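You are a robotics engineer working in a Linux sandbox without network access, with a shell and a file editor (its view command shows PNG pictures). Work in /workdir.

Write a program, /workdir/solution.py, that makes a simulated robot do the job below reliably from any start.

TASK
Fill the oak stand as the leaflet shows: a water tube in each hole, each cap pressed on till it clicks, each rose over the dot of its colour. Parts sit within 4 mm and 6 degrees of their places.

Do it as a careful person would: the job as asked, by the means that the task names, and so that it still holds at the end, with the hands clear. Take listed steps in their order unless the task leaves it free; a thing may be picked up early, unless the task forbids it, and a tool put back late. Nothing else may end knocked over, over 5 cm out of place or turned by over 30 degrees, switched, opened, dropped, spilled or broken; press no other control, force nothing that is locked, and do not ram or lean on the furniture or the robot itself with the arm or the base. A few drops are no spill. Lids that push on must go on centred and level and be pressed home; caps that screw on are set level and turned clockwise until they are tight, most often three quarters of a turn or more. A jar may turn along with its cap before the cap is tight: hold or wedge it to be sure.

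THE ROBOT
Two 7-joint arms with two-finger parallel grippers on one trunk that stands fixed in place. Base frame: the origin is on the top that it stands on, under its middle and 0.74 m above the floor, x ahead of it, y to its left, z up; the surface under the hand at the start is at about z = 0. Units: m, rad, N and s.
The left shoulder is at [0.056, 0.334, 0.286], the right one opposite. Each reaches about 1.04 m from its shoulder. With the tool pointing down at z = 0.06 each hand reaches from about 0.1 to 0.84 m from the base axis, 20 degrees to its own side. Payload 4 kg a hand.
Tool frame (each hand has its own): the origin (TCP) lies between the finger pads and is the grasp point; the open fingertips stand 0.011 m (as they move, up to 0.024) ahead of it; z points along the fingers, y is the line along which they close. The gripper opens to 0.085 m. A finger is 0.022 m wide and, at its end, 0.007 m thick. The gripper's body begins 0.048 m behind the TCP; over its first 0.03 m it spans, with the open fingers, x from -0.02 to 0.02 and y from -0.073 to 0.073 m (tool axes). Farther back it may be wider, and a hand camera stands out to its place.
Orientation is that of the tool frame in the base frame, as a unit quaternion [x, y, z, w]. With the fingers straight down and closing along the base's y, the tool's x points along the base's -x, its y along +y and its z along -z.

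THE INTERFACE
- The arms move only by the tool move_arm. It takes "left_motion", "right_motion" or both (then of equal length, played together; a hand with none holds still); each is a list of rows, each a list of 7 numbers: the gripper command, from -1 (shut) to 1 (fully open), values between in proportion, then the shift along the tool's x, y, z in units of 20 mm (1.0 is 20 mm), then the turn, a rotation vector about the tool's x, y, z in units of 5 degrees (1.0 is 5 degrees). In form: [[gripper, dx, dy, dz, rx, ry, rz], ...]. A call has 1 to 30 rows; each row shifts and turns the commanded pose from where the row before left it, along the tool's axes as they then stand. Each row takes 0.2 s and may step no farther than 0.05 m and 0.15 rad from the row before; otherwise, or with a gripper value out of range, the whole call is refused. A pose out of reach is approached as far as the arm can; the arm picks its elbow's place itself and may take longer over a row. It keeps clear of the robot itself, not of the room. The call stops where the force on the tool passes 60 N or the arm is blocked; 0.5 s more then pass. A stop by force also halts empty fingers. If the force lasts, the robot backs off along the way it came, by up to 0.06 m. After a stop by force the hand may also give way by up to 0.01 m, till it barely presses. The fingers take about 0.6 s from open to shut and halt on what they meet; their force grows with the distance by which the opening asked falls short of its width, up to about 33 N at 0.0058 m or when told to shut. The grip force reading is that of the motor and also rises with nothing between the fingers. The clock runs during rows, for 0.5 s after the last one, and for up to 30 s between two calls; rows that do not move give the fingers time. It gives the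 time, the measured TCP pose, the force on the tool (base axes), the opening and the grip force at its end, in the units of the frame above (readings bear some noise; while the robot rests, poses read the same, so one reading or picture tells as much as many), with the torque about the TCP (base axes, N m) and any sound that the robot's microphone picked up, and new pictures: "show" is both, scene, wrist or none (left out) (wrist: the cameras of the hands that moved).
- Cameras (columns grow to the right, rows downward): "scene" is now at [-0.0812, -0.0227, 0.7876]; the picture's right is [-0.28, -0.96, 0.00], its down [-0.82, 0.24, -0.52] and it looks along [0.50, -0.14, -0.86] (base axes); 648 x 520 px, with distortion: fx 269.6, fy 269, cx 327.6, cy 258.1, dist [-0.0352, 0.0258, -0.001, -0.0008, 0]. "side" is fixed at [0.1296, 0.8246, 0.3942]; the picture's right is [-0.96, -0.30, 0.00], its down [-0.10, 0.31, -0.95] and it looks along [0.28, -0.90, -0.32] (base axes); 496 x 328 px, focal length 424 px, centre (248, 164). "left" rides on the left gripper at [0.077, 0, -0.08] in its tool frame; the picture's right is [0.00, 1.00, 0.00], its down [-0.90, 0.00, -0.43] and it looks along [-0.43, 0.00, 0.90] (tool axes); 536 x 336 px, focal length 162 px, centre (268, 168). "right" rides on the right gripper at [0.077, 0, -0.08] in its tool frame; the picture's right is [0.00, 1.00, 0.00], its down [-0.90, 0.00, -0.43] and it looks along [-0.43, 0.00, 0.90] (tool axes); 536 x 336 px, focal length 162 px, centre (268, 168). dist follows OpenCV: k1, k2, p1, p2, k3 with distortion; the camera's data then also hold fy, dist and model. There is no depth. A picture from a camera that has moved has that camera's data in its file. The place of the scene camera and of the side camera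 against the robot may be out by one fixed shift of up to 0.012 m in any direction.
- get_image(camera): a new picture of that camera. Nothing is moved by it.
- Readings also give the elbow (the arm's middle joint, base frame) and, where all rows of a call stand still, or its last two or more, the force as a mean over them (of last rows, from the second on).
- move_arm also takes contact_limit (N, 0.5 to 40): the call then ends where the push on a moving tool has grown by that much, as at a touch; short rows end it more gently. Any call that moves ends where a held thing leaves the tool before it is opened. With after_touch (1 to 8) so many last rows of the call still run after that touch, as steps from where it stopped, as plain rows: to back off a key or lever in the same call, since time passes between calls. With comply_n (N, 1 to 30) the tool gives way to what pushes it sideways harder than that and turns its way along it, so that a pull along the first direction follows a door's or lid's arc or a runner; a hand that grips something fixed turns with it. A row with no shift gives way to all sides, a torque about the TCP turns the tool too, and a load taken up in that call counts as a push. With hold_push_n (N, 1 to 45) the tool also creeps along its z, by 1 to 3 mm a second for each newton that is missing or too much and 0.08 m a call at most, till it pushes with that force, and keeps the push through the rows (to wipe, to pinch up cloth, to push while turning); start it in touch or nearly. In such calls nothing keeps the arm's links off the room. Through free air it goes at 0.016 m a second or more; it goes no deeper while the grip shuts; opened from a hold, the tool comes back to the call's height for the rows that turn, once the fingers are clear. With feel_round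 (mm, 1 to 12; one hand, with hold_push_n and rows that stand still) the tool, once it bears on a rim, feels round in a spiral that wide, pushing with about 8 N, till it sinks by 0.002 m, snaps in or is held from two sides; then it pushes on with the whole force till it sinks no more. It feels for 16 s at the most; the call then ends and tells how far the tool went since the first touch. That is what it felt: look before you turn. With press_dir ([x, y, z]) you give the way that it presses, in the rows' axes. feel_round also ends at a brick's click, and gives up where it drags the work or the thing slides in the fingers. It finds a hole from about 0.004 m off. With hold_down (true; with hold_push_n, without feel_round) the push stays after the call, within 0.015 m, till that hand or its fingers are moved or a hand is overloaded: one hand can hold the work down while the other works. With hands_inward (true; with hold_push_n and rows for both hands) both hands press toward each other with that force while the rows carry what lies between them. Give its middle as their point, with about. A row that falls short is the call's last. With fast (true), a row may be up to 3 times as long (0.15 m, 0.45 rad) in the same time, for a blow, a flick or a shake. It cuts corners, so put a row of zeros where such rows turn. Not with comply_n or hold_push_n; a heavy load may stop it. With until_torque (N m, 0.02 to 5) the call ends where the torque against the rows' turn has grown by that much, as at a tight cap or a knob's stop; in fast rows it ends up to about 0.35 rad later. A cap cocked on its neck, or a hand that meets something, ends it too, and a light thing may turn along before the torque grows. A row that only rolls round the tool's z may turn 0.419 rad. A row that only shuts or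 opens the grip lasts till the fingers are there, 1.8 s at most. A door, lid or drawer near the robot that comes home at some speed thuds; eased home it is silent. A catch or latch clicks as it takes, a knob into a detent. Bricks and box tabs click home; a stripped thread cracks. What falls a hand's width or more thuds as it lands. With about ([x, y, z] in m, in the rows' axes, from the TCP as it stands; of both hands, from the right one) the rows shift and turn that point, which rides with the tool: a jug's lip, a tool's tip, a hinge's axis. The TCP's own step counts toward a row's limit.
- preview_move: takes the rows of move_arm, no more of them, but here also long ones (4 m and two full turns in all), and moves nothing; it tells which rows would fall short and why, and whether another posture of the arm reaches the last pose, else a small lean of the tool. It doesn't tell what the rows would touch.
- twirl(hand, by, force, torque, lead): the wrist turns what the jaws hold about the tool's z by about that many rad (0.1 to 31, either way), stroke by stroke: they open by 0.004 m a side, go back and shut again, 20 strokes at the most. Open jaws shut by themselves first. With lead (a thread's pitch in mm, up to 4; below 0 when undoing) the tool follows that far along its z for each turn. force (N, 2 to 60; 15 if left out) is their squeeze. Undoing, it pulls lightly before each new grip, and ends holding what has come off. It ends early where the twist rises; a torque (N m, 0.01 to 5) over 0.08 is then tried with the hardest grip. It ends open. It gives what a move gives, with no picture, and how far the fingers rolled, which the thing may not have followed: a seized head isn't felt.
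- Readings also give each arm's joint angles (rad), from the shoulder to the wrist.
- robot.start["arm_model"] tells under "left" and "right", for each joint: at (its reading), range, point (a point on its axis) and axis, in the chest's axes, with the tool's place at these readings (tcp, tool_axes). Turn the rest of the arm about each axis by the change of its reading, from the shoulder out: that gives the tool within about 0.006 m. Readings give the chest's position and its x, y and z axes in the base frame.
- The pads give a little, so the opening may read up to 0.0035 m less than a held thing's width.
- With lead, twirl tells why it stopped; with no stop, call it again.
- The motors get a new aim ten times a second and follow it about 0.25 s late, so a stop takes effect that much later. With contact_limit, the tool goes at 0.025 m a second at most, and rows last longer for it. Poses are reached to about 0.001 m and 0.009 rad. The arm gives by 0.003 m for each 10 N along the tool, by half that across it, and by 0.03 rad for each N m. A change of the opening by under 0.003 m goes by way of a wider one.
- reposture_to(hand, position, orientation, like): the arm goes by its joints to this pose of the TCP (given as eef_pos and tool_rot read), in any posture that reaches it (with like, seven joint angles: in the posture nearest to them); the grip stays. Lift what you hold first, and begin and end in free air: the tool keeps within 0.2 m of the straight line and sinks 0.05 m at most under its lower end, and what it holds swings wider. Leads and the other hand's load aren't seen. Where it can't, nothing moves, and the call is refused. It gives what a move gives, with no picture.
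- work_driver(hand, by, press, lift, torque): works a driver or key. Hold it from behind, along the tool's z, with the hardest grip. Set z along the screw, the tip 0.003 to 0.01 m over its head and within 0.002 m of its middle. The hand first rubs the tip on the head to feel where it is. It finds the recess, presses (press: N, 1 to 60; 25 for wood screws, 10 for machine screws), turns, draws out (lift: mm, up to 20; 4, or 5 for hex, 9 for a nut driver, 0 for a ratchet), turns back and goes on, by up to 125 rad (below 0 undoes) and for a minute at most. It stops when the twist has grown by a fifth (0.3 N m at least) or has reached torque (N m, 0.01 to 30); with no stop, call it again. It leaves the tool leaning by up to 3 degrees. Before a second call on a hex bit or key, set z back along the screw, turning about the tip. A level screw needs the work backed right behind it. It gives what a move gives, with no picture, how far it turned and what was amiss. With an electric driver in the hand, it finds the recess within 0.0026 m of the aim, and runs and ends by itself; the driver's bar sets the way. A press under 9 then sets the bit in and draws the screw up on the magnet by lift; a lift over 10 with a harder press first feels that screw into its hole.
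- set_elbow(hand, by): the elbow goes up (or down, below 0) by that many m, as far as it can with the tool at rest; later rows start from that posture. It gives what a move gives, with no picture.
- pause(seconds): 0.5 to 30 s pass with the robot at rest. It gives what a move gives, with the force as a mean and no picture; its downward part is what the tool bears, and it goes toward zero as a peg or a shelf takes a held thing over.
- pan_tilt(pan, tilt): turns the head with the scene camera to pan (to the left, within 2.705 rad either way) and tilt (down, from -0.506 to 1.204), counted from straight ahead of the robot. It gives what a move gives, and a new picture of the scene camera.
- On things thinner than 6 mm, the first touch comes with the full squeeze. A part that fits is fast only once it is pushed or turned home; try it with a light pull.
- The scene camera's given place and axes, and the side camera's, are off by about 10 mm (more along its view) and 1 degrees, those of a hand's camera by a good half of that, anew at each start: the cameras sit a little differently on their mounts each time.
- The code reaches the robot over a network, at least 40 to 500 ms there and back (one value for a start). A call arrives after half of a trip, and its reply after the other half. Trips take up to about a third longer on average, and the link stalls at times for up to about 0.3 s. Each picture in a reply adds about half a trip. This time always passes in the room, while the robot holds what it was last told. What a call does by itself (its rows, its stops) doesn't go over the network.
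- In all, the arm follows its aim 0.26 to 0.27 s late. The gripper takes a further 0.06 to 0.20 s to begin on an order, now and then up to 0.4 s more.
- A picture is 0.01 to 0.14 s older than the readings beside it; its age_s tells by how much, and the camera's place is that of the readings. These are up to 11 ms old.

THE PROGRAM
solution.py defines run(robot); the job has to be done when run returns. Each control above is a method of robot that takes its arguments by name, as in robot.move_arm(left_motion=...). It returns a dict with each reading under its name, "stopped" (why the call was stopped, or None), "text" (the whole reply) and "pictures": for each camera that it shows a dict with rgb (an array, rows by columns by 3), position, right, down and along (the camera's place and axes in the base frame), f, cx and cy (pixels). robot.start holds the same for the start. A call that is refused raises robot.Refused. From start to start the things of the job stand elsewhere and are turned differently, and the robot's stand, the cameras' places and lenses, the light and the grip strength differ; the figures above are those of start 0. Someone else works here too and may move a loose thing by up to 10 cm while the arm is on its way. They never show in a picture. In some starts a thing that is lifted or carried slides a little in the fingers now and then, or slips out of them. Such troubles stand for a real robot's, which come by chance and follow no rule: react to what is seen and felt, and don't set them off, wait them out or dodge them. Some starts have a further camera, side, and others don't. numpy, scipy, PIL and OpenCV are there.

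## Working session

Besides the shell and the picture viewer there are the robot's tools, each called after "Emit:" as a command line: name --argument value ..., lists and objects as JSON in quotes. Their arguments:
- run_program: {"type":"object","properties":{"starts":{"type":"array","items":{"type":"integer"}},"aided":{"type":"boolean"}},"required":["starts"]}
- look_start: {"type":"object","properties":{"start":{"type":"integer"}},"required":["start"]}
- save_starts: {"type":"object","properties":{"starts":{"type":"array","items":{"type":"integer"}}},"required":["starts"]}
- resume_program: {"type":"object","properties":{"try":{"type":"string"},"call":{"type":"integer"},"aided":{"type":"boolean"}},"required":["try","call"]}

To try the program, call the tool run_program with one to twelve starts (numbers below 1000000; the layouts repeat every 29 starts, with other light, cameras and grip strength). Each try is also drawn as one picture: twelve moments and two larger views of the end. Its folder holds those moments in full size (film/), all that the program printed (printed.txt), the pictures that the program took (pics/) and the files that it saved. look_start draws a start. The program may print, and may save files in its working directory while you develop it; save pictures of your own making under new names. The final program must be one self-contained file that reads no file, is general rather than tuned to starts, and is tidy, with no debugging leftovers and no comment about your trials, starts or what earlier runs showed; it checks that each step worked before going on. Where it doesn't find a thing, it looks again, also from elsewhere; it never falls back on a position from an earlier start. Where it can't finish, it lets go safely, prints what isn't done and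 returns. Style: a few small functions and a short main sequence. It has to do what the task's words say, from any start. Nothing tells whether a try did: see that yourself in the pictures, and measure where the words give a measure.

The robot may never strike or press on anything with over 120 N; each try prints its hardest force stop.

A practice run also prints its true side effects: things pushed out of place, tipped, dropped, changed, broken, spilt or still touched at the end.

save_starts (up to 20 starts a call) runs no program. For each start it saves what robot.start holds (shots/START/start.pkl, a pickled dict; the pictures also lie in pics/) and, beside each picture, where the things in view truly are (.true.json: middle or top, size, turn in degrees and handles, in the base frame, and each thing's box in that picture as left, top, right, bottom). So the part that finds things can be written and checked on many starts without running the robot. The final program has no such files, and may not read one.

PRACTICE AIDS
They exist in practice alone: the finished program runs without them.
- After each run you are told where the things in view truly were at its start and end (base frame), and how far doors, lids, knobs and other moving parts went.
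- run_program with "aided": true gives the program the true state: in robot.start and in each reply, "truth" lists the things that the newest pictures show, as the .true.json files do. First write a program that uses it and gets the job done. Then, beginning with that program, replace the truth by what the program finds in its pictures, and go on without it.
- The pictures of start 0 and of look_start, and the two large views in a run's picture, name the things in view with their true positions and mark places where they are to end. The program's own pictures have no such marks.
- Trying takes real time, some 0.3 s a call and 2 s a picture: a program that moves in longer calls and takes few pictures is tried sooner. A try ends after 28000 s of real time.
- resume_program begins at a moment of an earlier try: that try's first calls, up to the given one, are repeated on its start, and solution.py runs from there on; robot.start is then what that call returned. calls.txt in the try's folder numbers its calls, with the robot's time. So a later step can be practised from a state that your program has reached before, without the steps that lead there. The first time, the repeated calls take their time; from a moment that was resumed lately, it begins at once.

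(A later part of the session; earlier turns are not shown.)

```bash
cd /workdir && cat > o.sh <<'E'
#!/bin/bash
cut -c1-${W:-175} runs/$1/out.txt | sed -e 's/move_arm \["stopped in row \([0-9]*\) ([a-z]* hand): the force on the tool changed.*/touch \1/' -e "s/move_arm \['heard: snap'.*/snap/"
E
chmod +x o.sh; ./o.sh 022_start8 | grep -v '^    [rc]' | head -90; ./o.sh 022_start14 | awk '/PICK rose 0/{f=1} f'
```

```text
41 STOCK 6 [(array([198., 272.]), 0), (array([ 354., -312.]), -6), (array([468.8, 116. ]), 0)] 
    tube [160.  217.5   5. ] lean 0.0@0  
    tube [165.  272.5   5. ] lean 0.0@0  
    tube [172.5 327.5   5. ] lean 0.0@0  
    tube [227.5 302.5   5. ] lean 0.0@0  
    tube [222.5 237.5   5. ] lean 0.0@0  
41 STAND [115.2 -79.6  52. ] lean 0.0@0 [[-0.01, 0.03, -0.02], [0.48, 0.33, -0.81], [0.72, -0.02, -0.7], [0.81, -0.49, -0.32], [-0.08, -0.66, 0.74]]
41 STATE [0, 0, 0, 0, 0] t=82 cpu 16
45 PICK tube 0 right (30, 0) [160.  217.5   5. ] lean 0.0@0 t=110
46   measure tube [164.  217.9   5. ] lean 0.0@0 moved [4.  0.4 0. ] turned 0.0 [1.] err [-0.  -0.1  0. ] true tilt 0
48   measure tube [163.6 217.2   6. ] lean 0.0@0 moved [-0.4 -0.7  1. ] turned 0.0 [1.   0.96] err [-0.4 -0.8  1. ] true tilt 0
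52   picked 16.4 23.0
54   carried [114.9  64.1 177.9] cam 165 16.4 22.3 [ 0.9  0.5 -0.8  1.8  0.4  1.   1. ]
56   watch True left 45 wanted [ 65. 265.] dist 159.8 tilt 30 [ 0.1  0.6 -0.4  2.2 -0.5  0.6 -2.4]
58   measure tube [111.6  64.9  99.8] lean 0.6@139 moved [-4.3 -0.2  3.5] turned 0.7 [0.76 0.74] err [-4.7  1.2  3.8] true tilt 0
63     . touch 10
64     . touch 2
64   push False foot [ -1.9   0.5 -35.5] F [0.5, -0.8, 1.3]
67   measure tube [111.7  66.6  98.7] lean 2.5@-44 moved [-0.1 -1.1  1.2] turned 2.6 [0.76 0.85] err [-4.   0.4  5.7] true tilt 4
70     . touch 9
71     . touch 3
71   push False foot [ -2.   -0.1 -34.5] F [-3.1, 1.0, -0.5]
74   measure tube [112.1  65.8  95.6] lean 4.3@-23 moved [ 0.3 -0.2 -0.7] turned 4.3 [0.78 0.87] err [-4.2  0.6  4.5] true tilt 6
79     . touch 9
80     . touch 3
80   push False foot [ -2.5   0.1 -31.6] F [-2.6, 1.1, -0.2]
83   measure tube [110.9  65.2  97.4] lean 3.6@-16 moved [0.7 0.1 0.2] turned 3.4 [0.82 0.79] err [-3.7  0.6  4.3] true tilt 6
86     . touch 10
87   push False foot [ -2.1   0.3 -35.8] F [-4.9, -1.9, 9.0]
88 SETBACK the tube did not go in
91   set_down [116.   65.4 110.2]
115 STOCK 6 [(array([202., 276.]), 0), (array([ 354., -312.]), -6), (array([468.8, 116. ]), 0)] 
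    tube [165. 275.   5.] lean 0.0@0  
    tube [222.5 240.    5. ] lean 0.0@0  
    tube [170. 330.   5.] lean 0.0@0  
    tube [225.  292.5   5. ] lean 0.0@0  
    tube [115.   67.5   5. ] lean 0.0@0  
129 PICK tube 0 right (300, 15) [165. 275.   5.] lean 0.0@0 t=243
130   measure tube [169.6 273.2   5. ] lean 0.0@0 moved [ 4.6 -1.8  0. ] turned 0.0 [1.] err [ 0.6 -0.8  0. ] true tilt 0
132   measure tube [169.5 272.7   4. ] lean 0.0@0 moved [-0.1 -0.4 -1. ] turned 0.0 [1. 1.] err [ 0.5 -1.3 -1. ] true tilt 0
136   picked 16.9 23.1
140   carried [119.1  63.3 177.6] cam -180 16.9 22.7 [ 0.8  0.5 -0.6  1.8 -0.   1.   1.8]
142   watch True left 46 wanted [-279.  -79.] dist 159.5 tilt 30 [ 0.1  0.6 -0.4  2.2 -0.5  0.6 -2.4]
144   measure tube [110.6  64.   95.5] lean 0.2@5 moved [-6.1  0.4 -0.8] turned 0.5 [0.65 0.9 ] err [-5.3  0.  -1.5] true tilt 1
149     . touch 3
149   push False foot [-0.1 -3.6  2.5] F [-0.1, -0.5, 1.1]
152   measure tube [105.1  63.2  91.9] lean 10.1@-20 moved [ 2.8 -1.  -6.2] turned 10.2 [0.64 0.03] err [ -7.3   0.9 -43.7] true tilt 6
155   measure tube [106.1  64.8  93.2] lean 11.1@-9 moved [ 3.8 -1.4 -4.7] turned 11.1 [0.53 0.08] err [ -2.2  -1.4 -48.5] true tilt 5
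158   measure tube [140.8  59.1 116.8] lean 23.2@170 moved [-0.2 -0.6 14.4] turned 23.0 [0.81 0.  ] err [ 19.3  -6.2 -30.5] true tilt 15
161   measure tube [104.6  64.3  92.6] lean 17.1@1 moved [10.   0.  -7.6] turned 17.0 [0.88 0.03] err [  6.4  -3.6 -42.1] true tilt 8
164   measure tube [107.6  63.9  65.8] lean 5.2@-4 moved [ -0.7  -0.5 -31.8] turned 5.1 [0.76 0.23] err [-2.8 -0.4 53.6] true tilt 0
164 SETBACK the tube could not be lined up
165     . touch 12
167   set_down [ 99.9  67.8 136.1]
191 STOCK 6 [(array([198., 272.]), 0), (array([ 354., -308.]), -6), (array([468.8, 116. ]), 0)] 
    tube [172.5 330.    5. ] lean 0.0@0  
    tube [227.5 300.    5. ] lean 0.0@0  
    tube [222.5 237.5   5. ] lean 0.0@0  
    tube [112.5  67.5   5. ] lean 0.0@0  
    tube [277.5 182.5   5. ] lean 0.0@0  
193 PICK tube 0 right (315, 15) [172.5 330.    5. ] lean 0.0@0 t=353
194   measure tube [174.5 329.2   5. ] lean 0.0@0 moved [ 2.  -0.8  0. ] turned 0.0 [1.] err [-0.5  0.2  0. ] true tilt 0
196   measure tube [174.6 329.1   5.8] lean 0.0@0 moved [ 0.  -0.   0.8] turned 0.0 [1. 1.] err [-0.4  0.1  0.8] true tilt 0
200   picked 16.7 22.8
202   carried [117.9  61.2 175.9] cam 180 16.7 22.6 [ 0.8  0.5 -0.7  1.8  0.1  1.   1.7]
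204   watch True left 46 wanted [ 80. 280.] dist 160.5 tilt 30 [ 0.1  0.6 -0.4  2.2 -0.5  0.6 -2.4]
206   measure tube [111.1  61.2  95. ] lean 2.5@-161 moved [-6.8 -0.8 -1. ] turned 2.7 [0.45 0.95] err [-5.5 -0.3  0. ] true tilt 1
211     . touch 3
211   push False foot [ 1.  -0.6  3.2] F [0.5, -0.2, -0.1]
214   measure tube [108.8  63.7  94.1] lean 6.5@-42 moved [ 0.1 -3.3 -3.6] turned 6.0 [0.7  0.16] err [ -3.9  -1.3 -44.2] true tilt 10
217   measure tube [145.2  71.7  98.9] lean 22.0@-176 moved [ 3.7  4.5 -3.9] turned 21.7 [0.67 0.03] err [ 14.3   0.7 -45.1] true tilt 16
220   measure tube [127.5  74.1  99.7] lean 11.3@-141 moved [1.5 1.4 2. ] turned 11.4 [0.76 0.12] err [  2.5   4.2 -45.1] true tilt 9
221     . move_arm ['right hand out of reach, approached as far as the arm can: row 2 (row 2: the arm would meet the other arm; short by 0.001 m and 0.07 rad)']
221 SETBACK the tube could not be lined up
222     . move_arm ['right hand out of reach, approached as far as the arm can: row 1 (row 1: the arm would meet the other arm; short by 0.005 m and 0.0 rad)']
224   set_down [127.6  65.6 179.5]
248 STOCK 6 [(array([202., 280.]), 0), (array([ 354., -312.]), -6), (array([468.8, 116. ]), 0)] 
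    tube [222.5 240.    5. ] lean 0.0@0  
    tube [225. 295.   5.] lean 0.0@0  
    tube [287.4  81.2   8.5] lean 90.0@176  
    tube [115.   67.5   5. ] lean 0.0@0  
    tube [280. 195.   5.] lean 0.0@0  
250 PICK tube 0 right (330, 0) [222.5 240.    5. ] lean 0.0@0 t=453
251   measure tube [221.3 241.7   5. ] lean 0.0@0 moved [-1.2  1.7  0. ] turned 0.0 [1.] err [-0.7  1.7  0. ] true tilt 0
253   measure tube [222.5 239.8   2.8] lean 0.0@0 moved [ 1.1 -1.9 -2.2] turned 0.0 [1. 1.] err [ 0.5 -0.2 -2.2] true tilt 0
257   picked 15.9 22.5
259   carried [112.8  63.  178.3] cam 165 15.9 22.4 [ 1.1  0.4 -0.4  1.9  0.2  0.9  1.2]
261   watch True left 45 wanted [ 64. 264.] dist 159.6 tilt 30 [ 0.1  0.6 -0.5  2.2 -0.5  0.6 -2.4]
263   measure tube [110.2  64.5  96.7] lean 2.8@-152 moved [-5.9 -1.6  0.5] turned 2.7 [0.64 0.85] err [-4.5  0.5 -1.3] true tilt 0
267     . touch 3
346 PICK rose 0 right (0, -90) [ 266.2 -467.1   32.1] lean 93.5@-12 t=579
347   measure rose [ 265.8 -469.9   32. ] lean 93.5@-10 moved [-0.  -1.4  0.2] turned 1.5 [0.93] err [-0.9 -0.1 -0.8] true tilt 93
349   measure rose [ 266.6 -469.5   35. ] lean 94.8@-11 moved [-1.9  0.4  0.5] turned 1.3 [0.88 0.98] err [-0.3 -0.1  0. ] true tilt 93
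357     . move_arm ['stopped in row 2 (right hand): the held thing left the tool; the commanded pose is now the measured one']
359     . move_arm ['stopped in row 2 (right hand): the held thing left the tool; the commanded pose is now the measured one']
362   picked 40.9 6.0
365   carried [275.2   5.9 308.4] cam -166 40.9 6.1 [-0.1  0.9 -0.6  1.8 -0.9  1.5 -0.7]
367   watch True left 45 wanted [-137.   43.] dist 158.7 tilt 30 [-0.2  0.5 -0.6  2.1 -0.3  0.8  0.6]
369   measure rose [265.4  16.4 141.4] lean 4.8@139 moved [15.6  0.4  0.6] turned 4.8 [0.97 0.31] err [-7.6  6.6  1. ] true tilt 2
369   seated cap [-0.8 -1.5  0.7] [0. 1.] err [-0.7 -0.1  0.2] true tilt 0
371     . touch 18
372     . move_arm ['stopped in row 2 (right hand): the held thing left the tool; the commanded pose is now the measured one']
372   push True foot [ -0.6   3.9 -79.9] F [-0.3, 0.0, 0.4]
377   is_seated True err [ 0.1  2.4 -2. ] true tilt 2
377 STATE [3, 2, 2, 2, 2] t=626 cpu 37
381 PICK rose 1 right (0, -90) [ 310.2 -256.5   32.1] lean 93.5@-4 t=635
382   measure rose [ 306.5 -252.3   32.3] lean 93.5@-7 moved [ 0.   1.4 -4.1] turned 2.9 [0.97] err [-0.4  0.3  0.5] true tilt 94
384   measure rose [ 306.2 -252.7   30.5] lean 90.8@-6 moved [-0.5  0.1 -0.2] turned 2.8 [0.98 1.  ] err [-0.4  0.9  3.2] true tilt 94
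399   picked 39.4 12.1
401   carried [272.7 -65.  309.2] cam -37 39.4 11.2 [ 0.   0.8 -0.1  1.9 -0.9  1.8 -0.4]
403   watch True left 45 wanted [-137.   43.] dist 190.3 tilt 30 [-0.1  0.5 -0.6  2.  -0.3  0.8  0.5]
405   measure rose [265.7 -59.6 141. ] lean 3.4@132 moved [7.3 0.8 0.5] turned 3.2 [0.72 1.  ] err [-1.2 -0.4 -0.2] true tilt 3
405   seated cap [-0.4 -0.6 -0. ] [0. 1.] err [-1.3 -1.2 -0.5] true tilt 0
408   push True foot [  0.6   1.1 -80.9] F [0.2, -0.1, 4.2]
413   is_seated True err [-1.9 -1.6 -1. ] true tilt 1
413 STATE [3, 3, 2, 2, 2] t=681 cpu 38
417 PICK rose 2 right (0, -90) [ 255.6 -545.6   32.1] lean 93.5@-8 t=690
418   measure rose [ 252.5 -543.1   32.3] lean 93.5@-9 moved [ 0.   1.1 -3.4] turned 1.0 [1.] err [ 0.1  2.  -0.5] true tilt 94
420   measure rose [ 253.5 -542.4   37.2] lean 97.5@-10 moved [-1.5  0.2  0.4] turned 4.1 [0.98 0.96] err [ 0.3  1.6 -2.2] true tilt 94
422     . touch 7
434   picked 40.9 6.0
436   carried [ 278.7 -142.2  310.1] cam 141 40.9 6.0 [-0.2  0.8 -0.2  1.9 -0.8  1.9 -0.4]
438   watch True left 45 wanted [-137.   43.] dist 188.3 tilt 30 [ 0.6  0.8  0.1  1.4 -0.6  1.2 -2.6]
440   measure rose [ 260.8 -128.1  142.5] lean 4.1@-32 moved [-6.9  0.  -0.4] turned 3.9 [0.5 1. ] err [-1.4 -0.7  0.2] true tilt 4
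440   seated cap [-1.4 -0.9  0.2] [0. 1.] err [-1.3 -1.6 -0.3] true tilt 0
444     . touch 18
444   push True foot [ -0.4   1.2 -80.7] F [-0.1, 0.3, 1.0]
449   is_seated True err [-0.9 -0.6 -1. ] true tilt 2
449 STATE [3, 3, 3, 2, 2] t=737 cpu 39
453 PICK rose 3 right (0, -90) [ 298.7 -327.1   32.1] lean 93.5@-12 t=748
454   measure rose [ 292.9 -323.4   32.4] lean 93.5@-11 moved [ 0.   3.3 -6.4] turned 1.0 [1.] err [-1.  -0.5 -0.4] true tilt 94
456   measure rose [ 293.4 -323.    35.1] lean 94.6@-11 moved [-1.8  0.3  0.2] turned 1.1 [1. 1.] err [-0.7 -0.4  0.6] true tilt 94
458     . touch 7
470   picked 40.2 7.3
472   carried [ 276.9 -213.9  307.6] cam -139 39.7 6.5 [-0.3  0.8 -0.1  1.9 -0.6  1.9 -0.4]
474   watch True left 45 wanted [-136.   44.] dist 190.3 tilt 30 [ 0.8  0.9  0.2  1.2 -0.7  1.3 -2.7]
476   measure rose [ 268.8 -193.7  139.2] lean 2.9@-120 moved [ 1.  -0.6 -0.9] turned 3.2 [0.71 1.  ] err [-0.6  0.2  0.1] true tilt 4
476   seated cap [-2.1 -0.3  0.2] [0. 1.] err [-1.1 -0.9 -0.3] true tilt 0
479   measure rose [ 262.5 -201.7  141.4] lean 1.9@-176 moved [0.3 0.2 0.3] turned 0.3 [0.97 1.  ] err [-0.6  1.1  0.3] true tilt 2
479   seated cap [-2.2 -0.2  0. ] [0. 1.] err [-1.2 -0.8 -0.5] true tilt 0
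484   push True foot [  2.5   0.3 -80.5] F [-1.0, 0.0, 4.0]
488   is_seated True err [ 3.   3.4 -2. ] true tilt 3
488 STATE [3, 3, 3, 3, 2] t=797 cpu 40
493 PICK rose 4 right (0, -90) [ 280.6 -398.1   32.1] lean 93.5@-8 t=810
494   measure rose [ 279.8 -396.    32.1] lean 93.5@-8 moved [ 0.   2.1 -1. ] turned 0.1 [0.91] err [-0.2  3.  -2.7] true tilt 93
496   measure rose [ 280.1 -395.7   33.4] lean 93.3@-8 moved [-1.5  0.3  0.2] turned 0.2 [0.89 1.  ] err [ 0.1  3.3 -1.1] true tilt 93
498     . touch 6
516   picked 35.3 10.4
518   carried [ 274.6 -284.2  309. ] cam 75 35.3 9.9 [-0.4  0.8 -0.1  1.8 -0.5  2.1 -0.3]
520   watch True left 45 wanted [-137.   43.] dist 188.8 tilt 30 [ 0.9  1.   0.2  0.9 -0.7  1.3 -2.9]
522   measure rose [ 262.4 -272.7  141. ] lean 1.3@-17 moved [-1.  -1.   0.6] turned 1.2 [0.78 1.  ] err [-4.6 -2.3 -0. ] true tilt 1
522   seated cap [-2.1 -0.8  0.2] [0. 1.] err [-2.1 -1.4 -0.3] true tilt 0
527     . touch 18
527   push True foot [  1.8   1.2 -80.9] F [0.4, -0.2, 1.0]
531   is_seated True err [-3.   0.4 -2. ] true tilt 2
```

View /workdir/runs/022_start14/film.png

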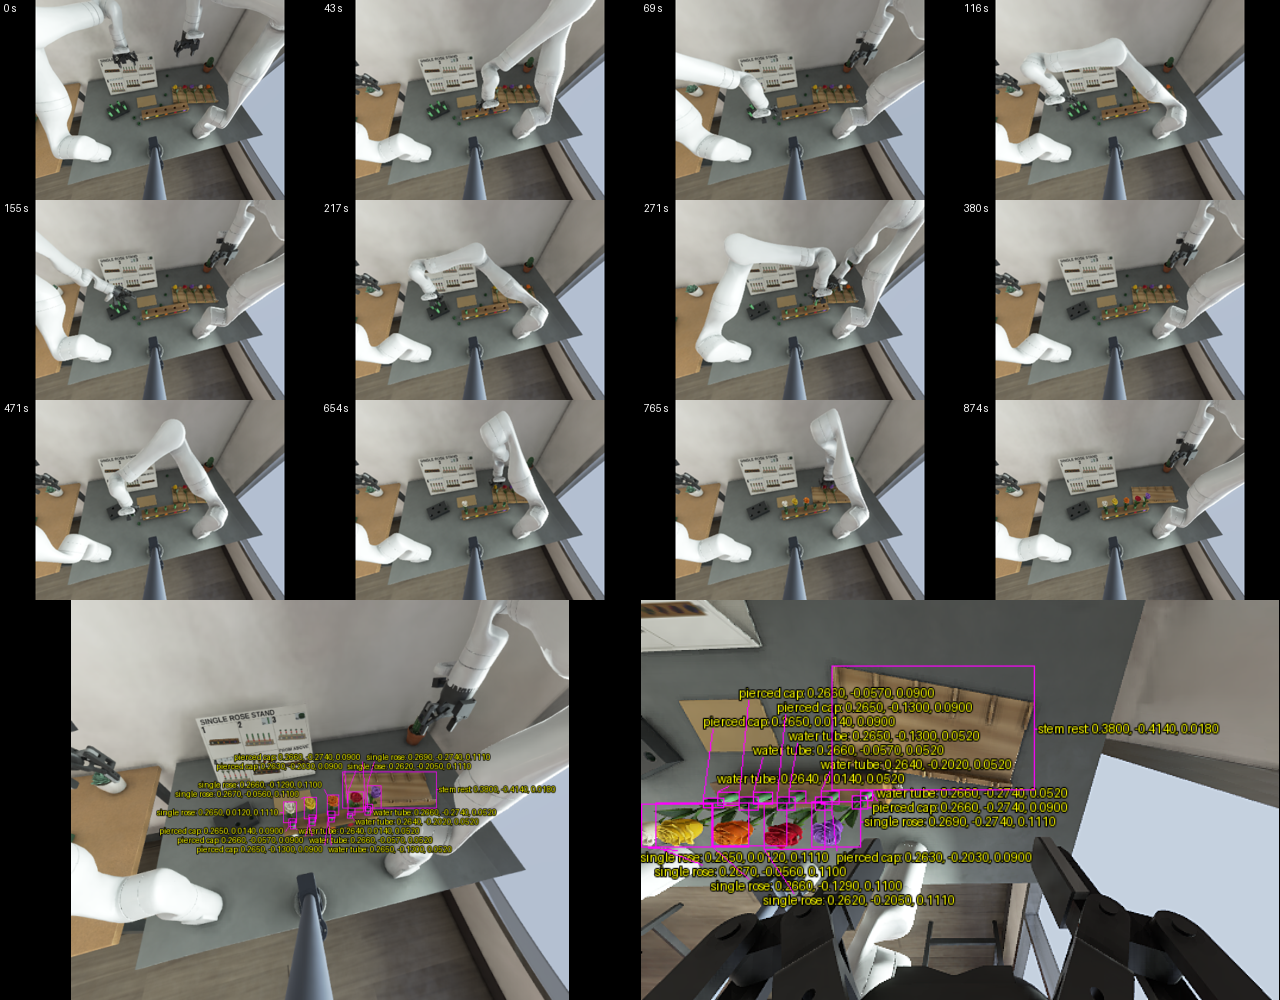

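```bash
cd /workdir; wc -l main.py; sed -n 1,380p main.py
```

```text
1032 main.py
"""Fill the rose stand: a water tube in each hole, a cap on each tube, each rose over the dot of its colour."""
from collections import namedtuple
from itertools import product

import cv2
import numpy as np
from scipy import ndimage
from scipy.optimize import least_squares
from scipy.spatial.transform import Rotation

X, Y, Z = np.eye(3)
inv, norm = np.linalg.inv, np.linalg.norm

STAND, PITCH, HOLE_DEPTH = np.array([0.06, 0.36, 0.052]), 0.072, 0.04
FINGER_ROW = 195  # the open fingers fill a hand camera's picture from this row down
HOVER = 0.045  # a carried part is measured this far above where it enters

# A part's frame has its origin at the lower end and z along its axis.
#   profile, bulk: (radius, z) of the outline that is measured, and of all of it
#   marks: (x, y, z, least and most half width of the green there; below zero: distance from any green)
#   lies: (height of the first mark, lean in degrees, z up to which it is covered) of the ways it can lie
#   grip, depth: z at which it is held, and from there back to the tool's origin
#   opening, tilts: of the fingers before the grip, and of the hand against the axis
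#   entry, seat: height over the hole's floor of the opening that takes it, and of its lower end when in place
#   apart: angle between the two cameras that measure it in the hand
Kind = namedtuple('Kind', 'name profile bulk marks lies grip depth opening tilts entry seat apart')
TUBE = Kind(name='tube', profile=[(0.007, 0), (0.0085, 0.002), (0.0085, 0.08)], bulk=[(0.0085, 0), (0.0085, 0.08)],
            marks=np.array([(0, 0, z, 0.006, 0.0105) for z in (0.055, 0.007, 0.012, 0.022, 0.032, 0.04, 0.048, 0.063,
                                                               0.07, 0.074)]),
            lies=[(0.06, 0, 0.027), (0.0085, 90, -1)], grip=0.07, depth=0.012, opening=0.04,
            tilts=(0, 15, -15, 30, -30, -45, -60, 60, 90), entry=HOLE_DEPTH, seat=0, apart=100)
CAP = Kind(name='cap', profile=[(0.012, 0), (0.012, 0.012), (0.011, 0.013)], bulk=[(0.012, 0), (0.012, 0.013)],
           marks=np.array([(0, 0, 0.0065, 0.007, 0.014)] * 3
                          + [(0.028 * np.cos(a), 0.028 * np.sin(a), 0.0065, -1, -0.002) for a in np.arange(8) * np.pi / 4]),
           lies=[(0.008, 0, -1), (0.037, 0, -1), (0.06, 0, -1)], grip=0.0065, depth=0.016, opening=0.04,
           tilts=(0, 15, -15, 30, -30, 45, -45, 60), entry=0.08, seat=0.071, apart=155)
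ROSE = Kind(name='rose', profile=[(0.0015, 0), (0.0027, 0.002), (0.0027, 0.1)],
            bulk=[(0.004, 0), (0.018, 0.11), (0.018, 0.19)],
            marks=np.array([(0, 0, z, 0.0003, 0.0045) for z in (0.05, 0.004, 0.012, 0.025, 0.037, 0.062, 0.075, 0.087)]
                           + [(0, 0, z, 0.001, 1) for z in (0.12, 0.14)]
                           + [(0, 0, z, -1, -0.003) for z in (-0.007, -0.012, 0.175)]
                           + [(0, y, z, -1, -0.003) for y in (-0.011, 0.011) for z in (0.02, 0.035)]),
            lies=[(0.029, 93.5, -1), (0.01, 84, -1)], grip=0.168, depth=0.011, opening=0.052,
            tilts=(-90, -105, -75), entry=0.084, seat=0.002, apart=90)
ASKEW_CAP = CAP._replace(tilts=(-30, -45, 45, 60, -60))
STEPS = (TUBE, CAP, ROSE)


class Setback(Exception):
    """A step did not work out."""


# ---------------------------------------------------------------- geometry

def unit(v):
    return v / norm(v, axis=-1, keepdims=True)


def pose(position=(0, 0, 0), turn=(0, 0, 0)):
    T = np.eye(4)
    T[:3, :3], T[:3, 3] = Rotation.from_rotvec(turn).as_matrix(), position
    return T


def turn_of(T):
    return Rotation.from_matrix(T[:3, :3]).as_rotvec()


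def put(T, points):
    return np.asarray(points) @ T[:3, :3].T + T[:3, 3]


def heading(degrees):
    return np.array([np.cos(np.radians(degrees)), np.sin(np.radians(degrees)), 0])


def bearing(v):
    return np.degrees(np.arctan2(v[1], v[0]))


def wrap(degrees):
    return (degrees + 180) % 360 - 180


def angle(a, b):
    return np.degrees(np.arccos(np.clip(unit(a) @ unit(b), -1, 1)))


def axis_pose(foot, axis):
    """A frame with z along the axis and y level."""
    return pose(foot, Z * np.radians(bearing(axis))) @ pose(turn=Y * np.radians(angle(axis, Z)))


def hand_pose(position, yaw=0., tilt=0.):
    """Fingers down, camera towards the robot at yaw 0; a positive tilt points the fingers to the camera's side."""
    return pose(position, Z * np.radians(yaw)) @ pose(turn=Y * np.radians(180 + tilt))


def swing_and_roll(A, B):
    """The turn that brings A's z onto B's, and the roll about z that is then left."""
    swing = Rotation.align_vectors([B[:3, 2]], [A[:3, 2]])[0].as_rotvec()
    return swing, turn_of(inv(pose(turn=swing) @ A) @ B)[2]


def aligned(part, target):
    """The part moved onto the target's origin and axis, with no roll."""
    return target @ pose(turn=-Z * swing_and_roll(part, target)[1])


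def between(A, B, step=0.045, long_way=False):
    """Poses along the straight line from A to B, rolling the short or the long way round."""
    swing, roll = swing_and_roll(A, B)
    roll -= long_way * np.copysign(2 * np.pi, roll)
    shift = B[:3, 3] - A[:3, 3]
    count = int(max(norm(shift) / step, np.hypot(norm(swing), roll) / 0.14)) + 1
    return [pose(A[:3, 3] + shift * s, swing * s) @ pose(-A[:3, 3]) @ A @ pose(turn=Z * roll * s)
            for s in np.arange(1, count + 1) / count]


def middle(kind, part):
    return put(part, Z * kind.bulk[-1][1] / 2)


def end_for_end(kind, part):
    return part @ pose(Z * kind.bulk[-1][1], Y * np.pi)


def corners(size):
    return np.array(list(product((-0.5, 0.5), repeat=3))) * size


def lathe(profile):
    return np.array([radius * heading(a) + height * Z for radius, height in profile for a in range(0, 360, 10)])


def box_round(kind, part):
    radius, length = np.max(kind.bulk, axis=0)
    return part @ pose(Z * length / 2), (2 * radius, 2 * radius, length)


def box_distance(boxes, points):
    """Distance from each point to the nearest of the boxes (pose, size); below zero inside."""
    out = np.full(np.shape(points)[:-1], np.inf)
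    for T, size in boxes:
        beyond = abs(put(inv(T), points)) - np.divide(size, 2)
        out = np.minimum(out, norm(np.maximum(beyond, 0), axis=-1) + np.minimum(beyond.max(-1), 0))
    return out


def hidden(boxes, eye, points):
    """For each point, whether one of the boxes stands between it and the eye."""
    out = np.zeros(np.shape(points)[:-1], bool)
    for T, size in boxes:
        start = put(inv(T), eye)
        rays = put(inv(T), points) - start + 1e-12
        ends = np.array([(np.multiply(size, side) - start) / rays for side in (-0.5, 0.5)])
        near, far = ends.min(0).max(-1), ends.max(0).min(-1)
        out |= (near < np.minimum(far, 1)) & (far > 0)
    return out


def ground(z, step):
    x, y = np.meshgrid(np.arange(-0.05, 0.8, step), np.arange(-0.7, 0.65, step), indexing='ij')
    return np.dstack([x, y, np.full_like(x, z)])


# ---------------------------------------------------------------- pictures

class Camera:
    """A camera's place on its carrier, the error found in that and its colour cast."""

    def __init__(self, picture, carrier=np.eye(4)):
        axes = np.column_stack([picture['right'], picture['down'], picture['along']])
        self.given = self.mount = inv(carrier) @ pose(picture['position'], Rotation.from_matrix(axes).as_rotvec())
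        flat = picture['rgb'].reshape(-1, 3).astype(float)
        grey = flat[(flat.min(1) > 50) & (flat.max(1) < 220) & (np.ptp(flat, axis=1) < 0.22 * flat.max(1))]
        self.tint = np.median(grey / grey.mean(1, keepdims=True), axis=0)


class View:
    """One picture, with the colour channels that set the things off."""

    def __init__(self, picture, camera, carrier=np.eye(4), hands=()):
        self.camera, self.carrier, self.hands = camera, carrier, hands
        self.f, self.centre = picture['f'], np.array([picture['cx'], picture['cy']]) - 0.5
        self.rgb = r, g, b = (picture['rgb'] / camera.tint).astype(np.float32).transpose(2, 0, 1)
        self.light, self.green, self.wood = (r + g + b) / 3, g - (r + b) / 2, r - b
        mask = (g > r) & (cv2.GaussianBlur(g - b - 0.1 * self.light, (3, 3), 0) > 3)
        gaps, _ = ndimage.label(~mask)
        mask |= np.bincount(gaps.ravel())[gaps] < 120
        self.inset = ndimage.distance_transform_edt(mask) - ndimage.distance_transform_edt(~mask) + 0.5 - mask
        self.unclaimed = np.ones_like(self.light)

    @property
    def pose(self):
        return self.carrier @ self.camera.mount

    def depth(self, points):
        return put(inv(self.pose), points)[..., 2]

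    def project(self, points):
        p = put(inv(self.pose), points)
        return p[..., :2] / np.maximum(p[..., 2:], 1e-3) * self.f + self.centre

    def at(self, channel, points):
        return sample(channel, self.project(points))

    def sees(self, points):
        inside = (abs(self.project(points) - self.centre) < self.centre - 3).all(-1)
        return inside & ~hidden(self.hands, self.pose[:3, 3], points)

    def claim(self, points):
        """Marks the pixels of a convex body as accounted for."""
        cv2.fillConvexPoly(self.unclaimed, cv2.convexHull(np.rint(self.project(points)).astype(np.int32)), 0)

    def colour(self, points):
        return np.median([self.at(channel, points) for channel in self.rgb], axis=1)


def sample(channel, pixels):
    return ndimage.map_coordinates(channel, np.moveaxis(pixels[..., ::-1], -1, 0), order=1, cval=np.nan)


def hue(colour):
    """A colour's direction away from grey; short for a pale one."""
    chroma = colour / colour.sum() - 1 / 3
    return chroma / max(norm(chroma), 0.12)


def outline(view, points):
    """Weights that mix a convex body's points into points along its outline, and the outward normals there."""
    pixels = view.project(points)
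    order = cv2.convexHull(pixels.astype(np.float32), returnPoints=False)[:, 0]
    order = np.append(order, order[0])
    sides = np.diff(pixels[order], axis=0)
    run = np.append(0, np.cumsum(norm(sides, axis=1)))
    spots = np.linspace(0, run[-1], int(np.clip(run[-1] / 1.5, 24, 500)), endpoint=False) + 1e-3
    k = np.searchsorted(run, spots) - 1
    share = (spots - run[k]) / (run[k + 1] - run[k])
    mix, rows = np.zeros((len(k), len(points))), np.arange(len(k))
    mix[rows, order[k]], mix[rows, order[k + 1]] = 1 - share, share
    return mix, unit(sides[k][:, ::-1] * [1, -1])


def edges(channel, pixels, normals, reach):
    """Where the channel falls most steeply along each normal, and by how much."""
    t = np.arange(-reach - 1.5, reach + 1.51, 0.25)
    along = normals[:, ::-1] * [1, -1]
    profile = np.mean([sample(channel, (pixels + s * along)[:, None] + t[:, None] * normals[:, None])
                       for s in (-1, 0, 1)], axis=0)
    fall, t = np.nan_to_num(profile[:, :-8] - profile[:, 8:]), t[4:-4]
    k = (fall * (1 - 0.3 * (t / reach) ** 2))[:, 2:-2].argmax(1) + 2
    peak = fall[np.arange(len(k)), k]
    weight = np.clip(fall - peak[:, None] / 2, 0, None) * (abs(t - t[k][:, None]) <= 2) + 1e-9
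    shift = weight @ t / weight.sum(1)
    return pixels + shift[:, None] * normals, peak * (abs(shift) < reach) * np.isfinite(profile).all(1)


def fit(shape, start, views, slack, shown=(-1, 1), first_try=np.zeros(6), channel='green', reaches=(4, 3, 2, 2),
        contrast=4, cameras=()):
    """The pose near start at which a convex shape's outline follows the edges in the views.

    slack is how far it may shift and turn in its own axes, shown the span of its z that is not covered. The errors
    of the cameras listed are found along with it. Also gives for each view the share of the outline that was met.
    """
    slack = np.concatenate([slack, [0.3], *[[0.007] * 3 + [0.012] * 3 for _ in cameras]])
    free, change = slack > 0, np.zeros(len(slack))

    def placed(x):
        change[free] = x * slack[free]
        for camera, error in zip(cameras, change[7:].reshape(-1, 6)):
            camera.mount = camera.given @ pose(error[:3], error[3:])
        return start @ pose(change[:3], change[3:6])

    def misses(x):
        T, swell = placed(x), change[6]
        return [((view.project(put(T, points)) - found) * normals).sum(1) + swell
                for view, points, normals, found, _ in seen]

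    x = np.append(first_try, change[6:])[free] / slack[free]
    for reach in reaches:
        T, seen = placed(x), []
        for view in views:
            mix, normals = outline(view, put(T, shape))
            points = mix @ shape
            found, fall = edges(getattr(view, channel), view.project(put(T, points)), normals, reach)
            wanted = (points[:, 2] > shown[0]) & (points[:, 2] < shown[1]) & view.sees(put(T, points))
            good = wanted & (fall > contrast) & (view.depth(put(T, shape)).min() > 0.01)
            seen.append((view, points[good], normals[good], found[good], max(wanted.sum(), 12)))
        x = least_squares(lambda x: np.concatenate(misses(x) + [x / 2]), x, loss='cauchy', f_scale=reach / 5,
                          max_nfev=12).x
    return placed(x), np.array([np.sum(abs(miss) < 1) / item[-1] for miss, item in zip(misses(x), seen)])


def likeness(marks, turns, feet, views, tolerance=0.004):
    """For each view and pose, how well the green in the picture is as wide as the marks ask, from 0 to 1."""
    points = np.einsum('nij,mj->nmi', turns, marks[:, :3]) + feet[:, None]
    scores = []
    for view in views:
        inset = view.at(view.inset, points) * view.depth(points) / view.f
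        miss = np.maximum(marks[:, 3] - inset, inset - marks[:, 4]) / tolerance
        scores.append(1 - np.nan_to_num(np.clip(miss, 0, 1), nan=1).mean(1))
    return np.array(scores)


def search(marks, start, views, spread):
    """The shift and turn of start in its own axes, of about spread at most, that suits the marks best."""
    random, mean, width = np.random.default_rng(0), np.zeros(6), np.array(spread)
    seen = [(view, marks[view.sees(put(start, marks[:, :3]))]) for view in views]
    for tolerance in (0.02, 0.012, 0.008, 0.006, 0.004, 0.004):
        x = mean + width * random.standard_normal((2000, 6))
        turns, feet = start[:3, :3] @ Rotation.from_rotvec(x[:, 3:]).as_matrix(), put(start, x[:, :3])
        score = sum(likeness(some, turns, feet, [view], tolerance)[0] * len(some) for view, some in seen if len(some))
        best = x[np.argsort(0.06 * norm(x / np.maximum(spread, 1e-6), axis=1) ** 2 - score)[:60]]
        mean, width = best.mean(0), 1.3 * best.std(0)
    return mean


def measure(kind, guess, views, slack, pivot, shown=(-1, 1)):
    """A part's pose, allowed slack about the point of its axis at pivot, and how well each view bears it out."""
    start = guess @ pose(Z * pivot)
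    marks = kind.marks[kind.marks[:, 2] > shown[0]] - [0, 0, pivot, 0, 0]
    tries = [search(marks, start, views, slack)] + [np.zeros(6)] * (kind is not ROSE)
    found, shares = max((fit(lathe(kind.profile) - Z * pivot, start, views, slack, np.subtract(shown, pivot), first)
                         for first in tries), key=lambda result: result[1].sum())
    return found @ pose(-Z * pivot), shares


# ---------------------------------------------------------------- finding things

def spot_stand(view, near=None):
    """The top of the stand, from its row of five dark holes in wood, and how well that fits."""
    step, yaws = 0.002, np.arange(-30, 31)
    grid = ground(STAND[2], step)
    light = np.log(view.at(view.light, grid) + 10)
    radius = np.hypot(*np.mgrid[-12:13, -12:13]) * step
    disc, ring = radius < 0.007, (radius > 0.014) & (radius < 0.022)

    def mean(image, kernel):
        return cv2.filter2D(np.nan_to_num(image.astype(float)), -1, kernel / kernel.sum())

    holes = np.clip(mean(light, ring) - mean(light, disc), 0, 0.8) * (mean(woodiness(view, grid) > 0.1, ring) > 0.9)
    holes = cv2.dilate(holes, np.ones((3, 3))) + 0.3 * holes
    totals = np.array([sum(np.roll(holes, np.rint(k * PITCH / step * heading(yaw + 90)[:2]).astype(int), (0, 1))
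                           for k in range(-2, 3)) for yaw in yaws])
    if near is not None:
        totals *= norm(grid - near[:3, 3], axis=-1) < PITCH / 2
    k, i, j = np.unravel_index(totals.argmax(), totals.shape)
    return pose(grid[i, j], Z * np.radians(yaws[k])), totals.max()


def woodiness(view, grid):
    return np.clip(view.at(view.wood / (view.light + 10), grid), 0, 0.3)


def brightness(view, grid):
    light = np.log(view.at(view.light, grid) + 5)
    return np.clip(light - np.nanmedian(light[grid[..., 0] < 0.45]), -0.6, 0.6)


def darkness(view, grid):
    dark = np.clip(-brightness(view, grid), 0, 1) * (woodiness(view, grid) < 0.1)
    return np.where(view.at(view.inset, grid) > -1, np.nan, dark * (grid[..., 0] > 0.08))


def spot_box(views, feature, z, size, yaws, open_back=False):
    """The place of the rectangle at height z that stands out most from its border in a feature."""
    step = 0.004
    grid = ground(z, step)
    maps = np.array([np.where(view.project(grid)[..., 1] < FINGER_ROW, feature(view, grid), np.nan) for view in views])
    picture = np.nansum(maps, axis=0) / np.maximum(np.isfinite(maps).sum(0), 1)
    offsets = np.dstack(np.mgrid[-65:66, -65:66]) * step
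    scores = []
    for yaw in yaws:
        x, y = offsets @ heading(yaw)[:2], offsets @ heading(yaw + 90)[:2]
        over_x, over_y = abs(x) - size[0] / 2, abs(y) - size[1] / 2
        inside = (over_x < 0) & (over_y < 0)
        borders = [(over_y < 0) & (over_x > 0) & (over_x < 0.02) & ~(open_back & (x > 0)),
                   (over_x < 0) & (over_y > 0) & (over_y < 0.04)]
        scores.append(cv2.filter2D(picture, -1, inside / inside.sum() - sum(b / b.sum() for b in borders) / 2))
```

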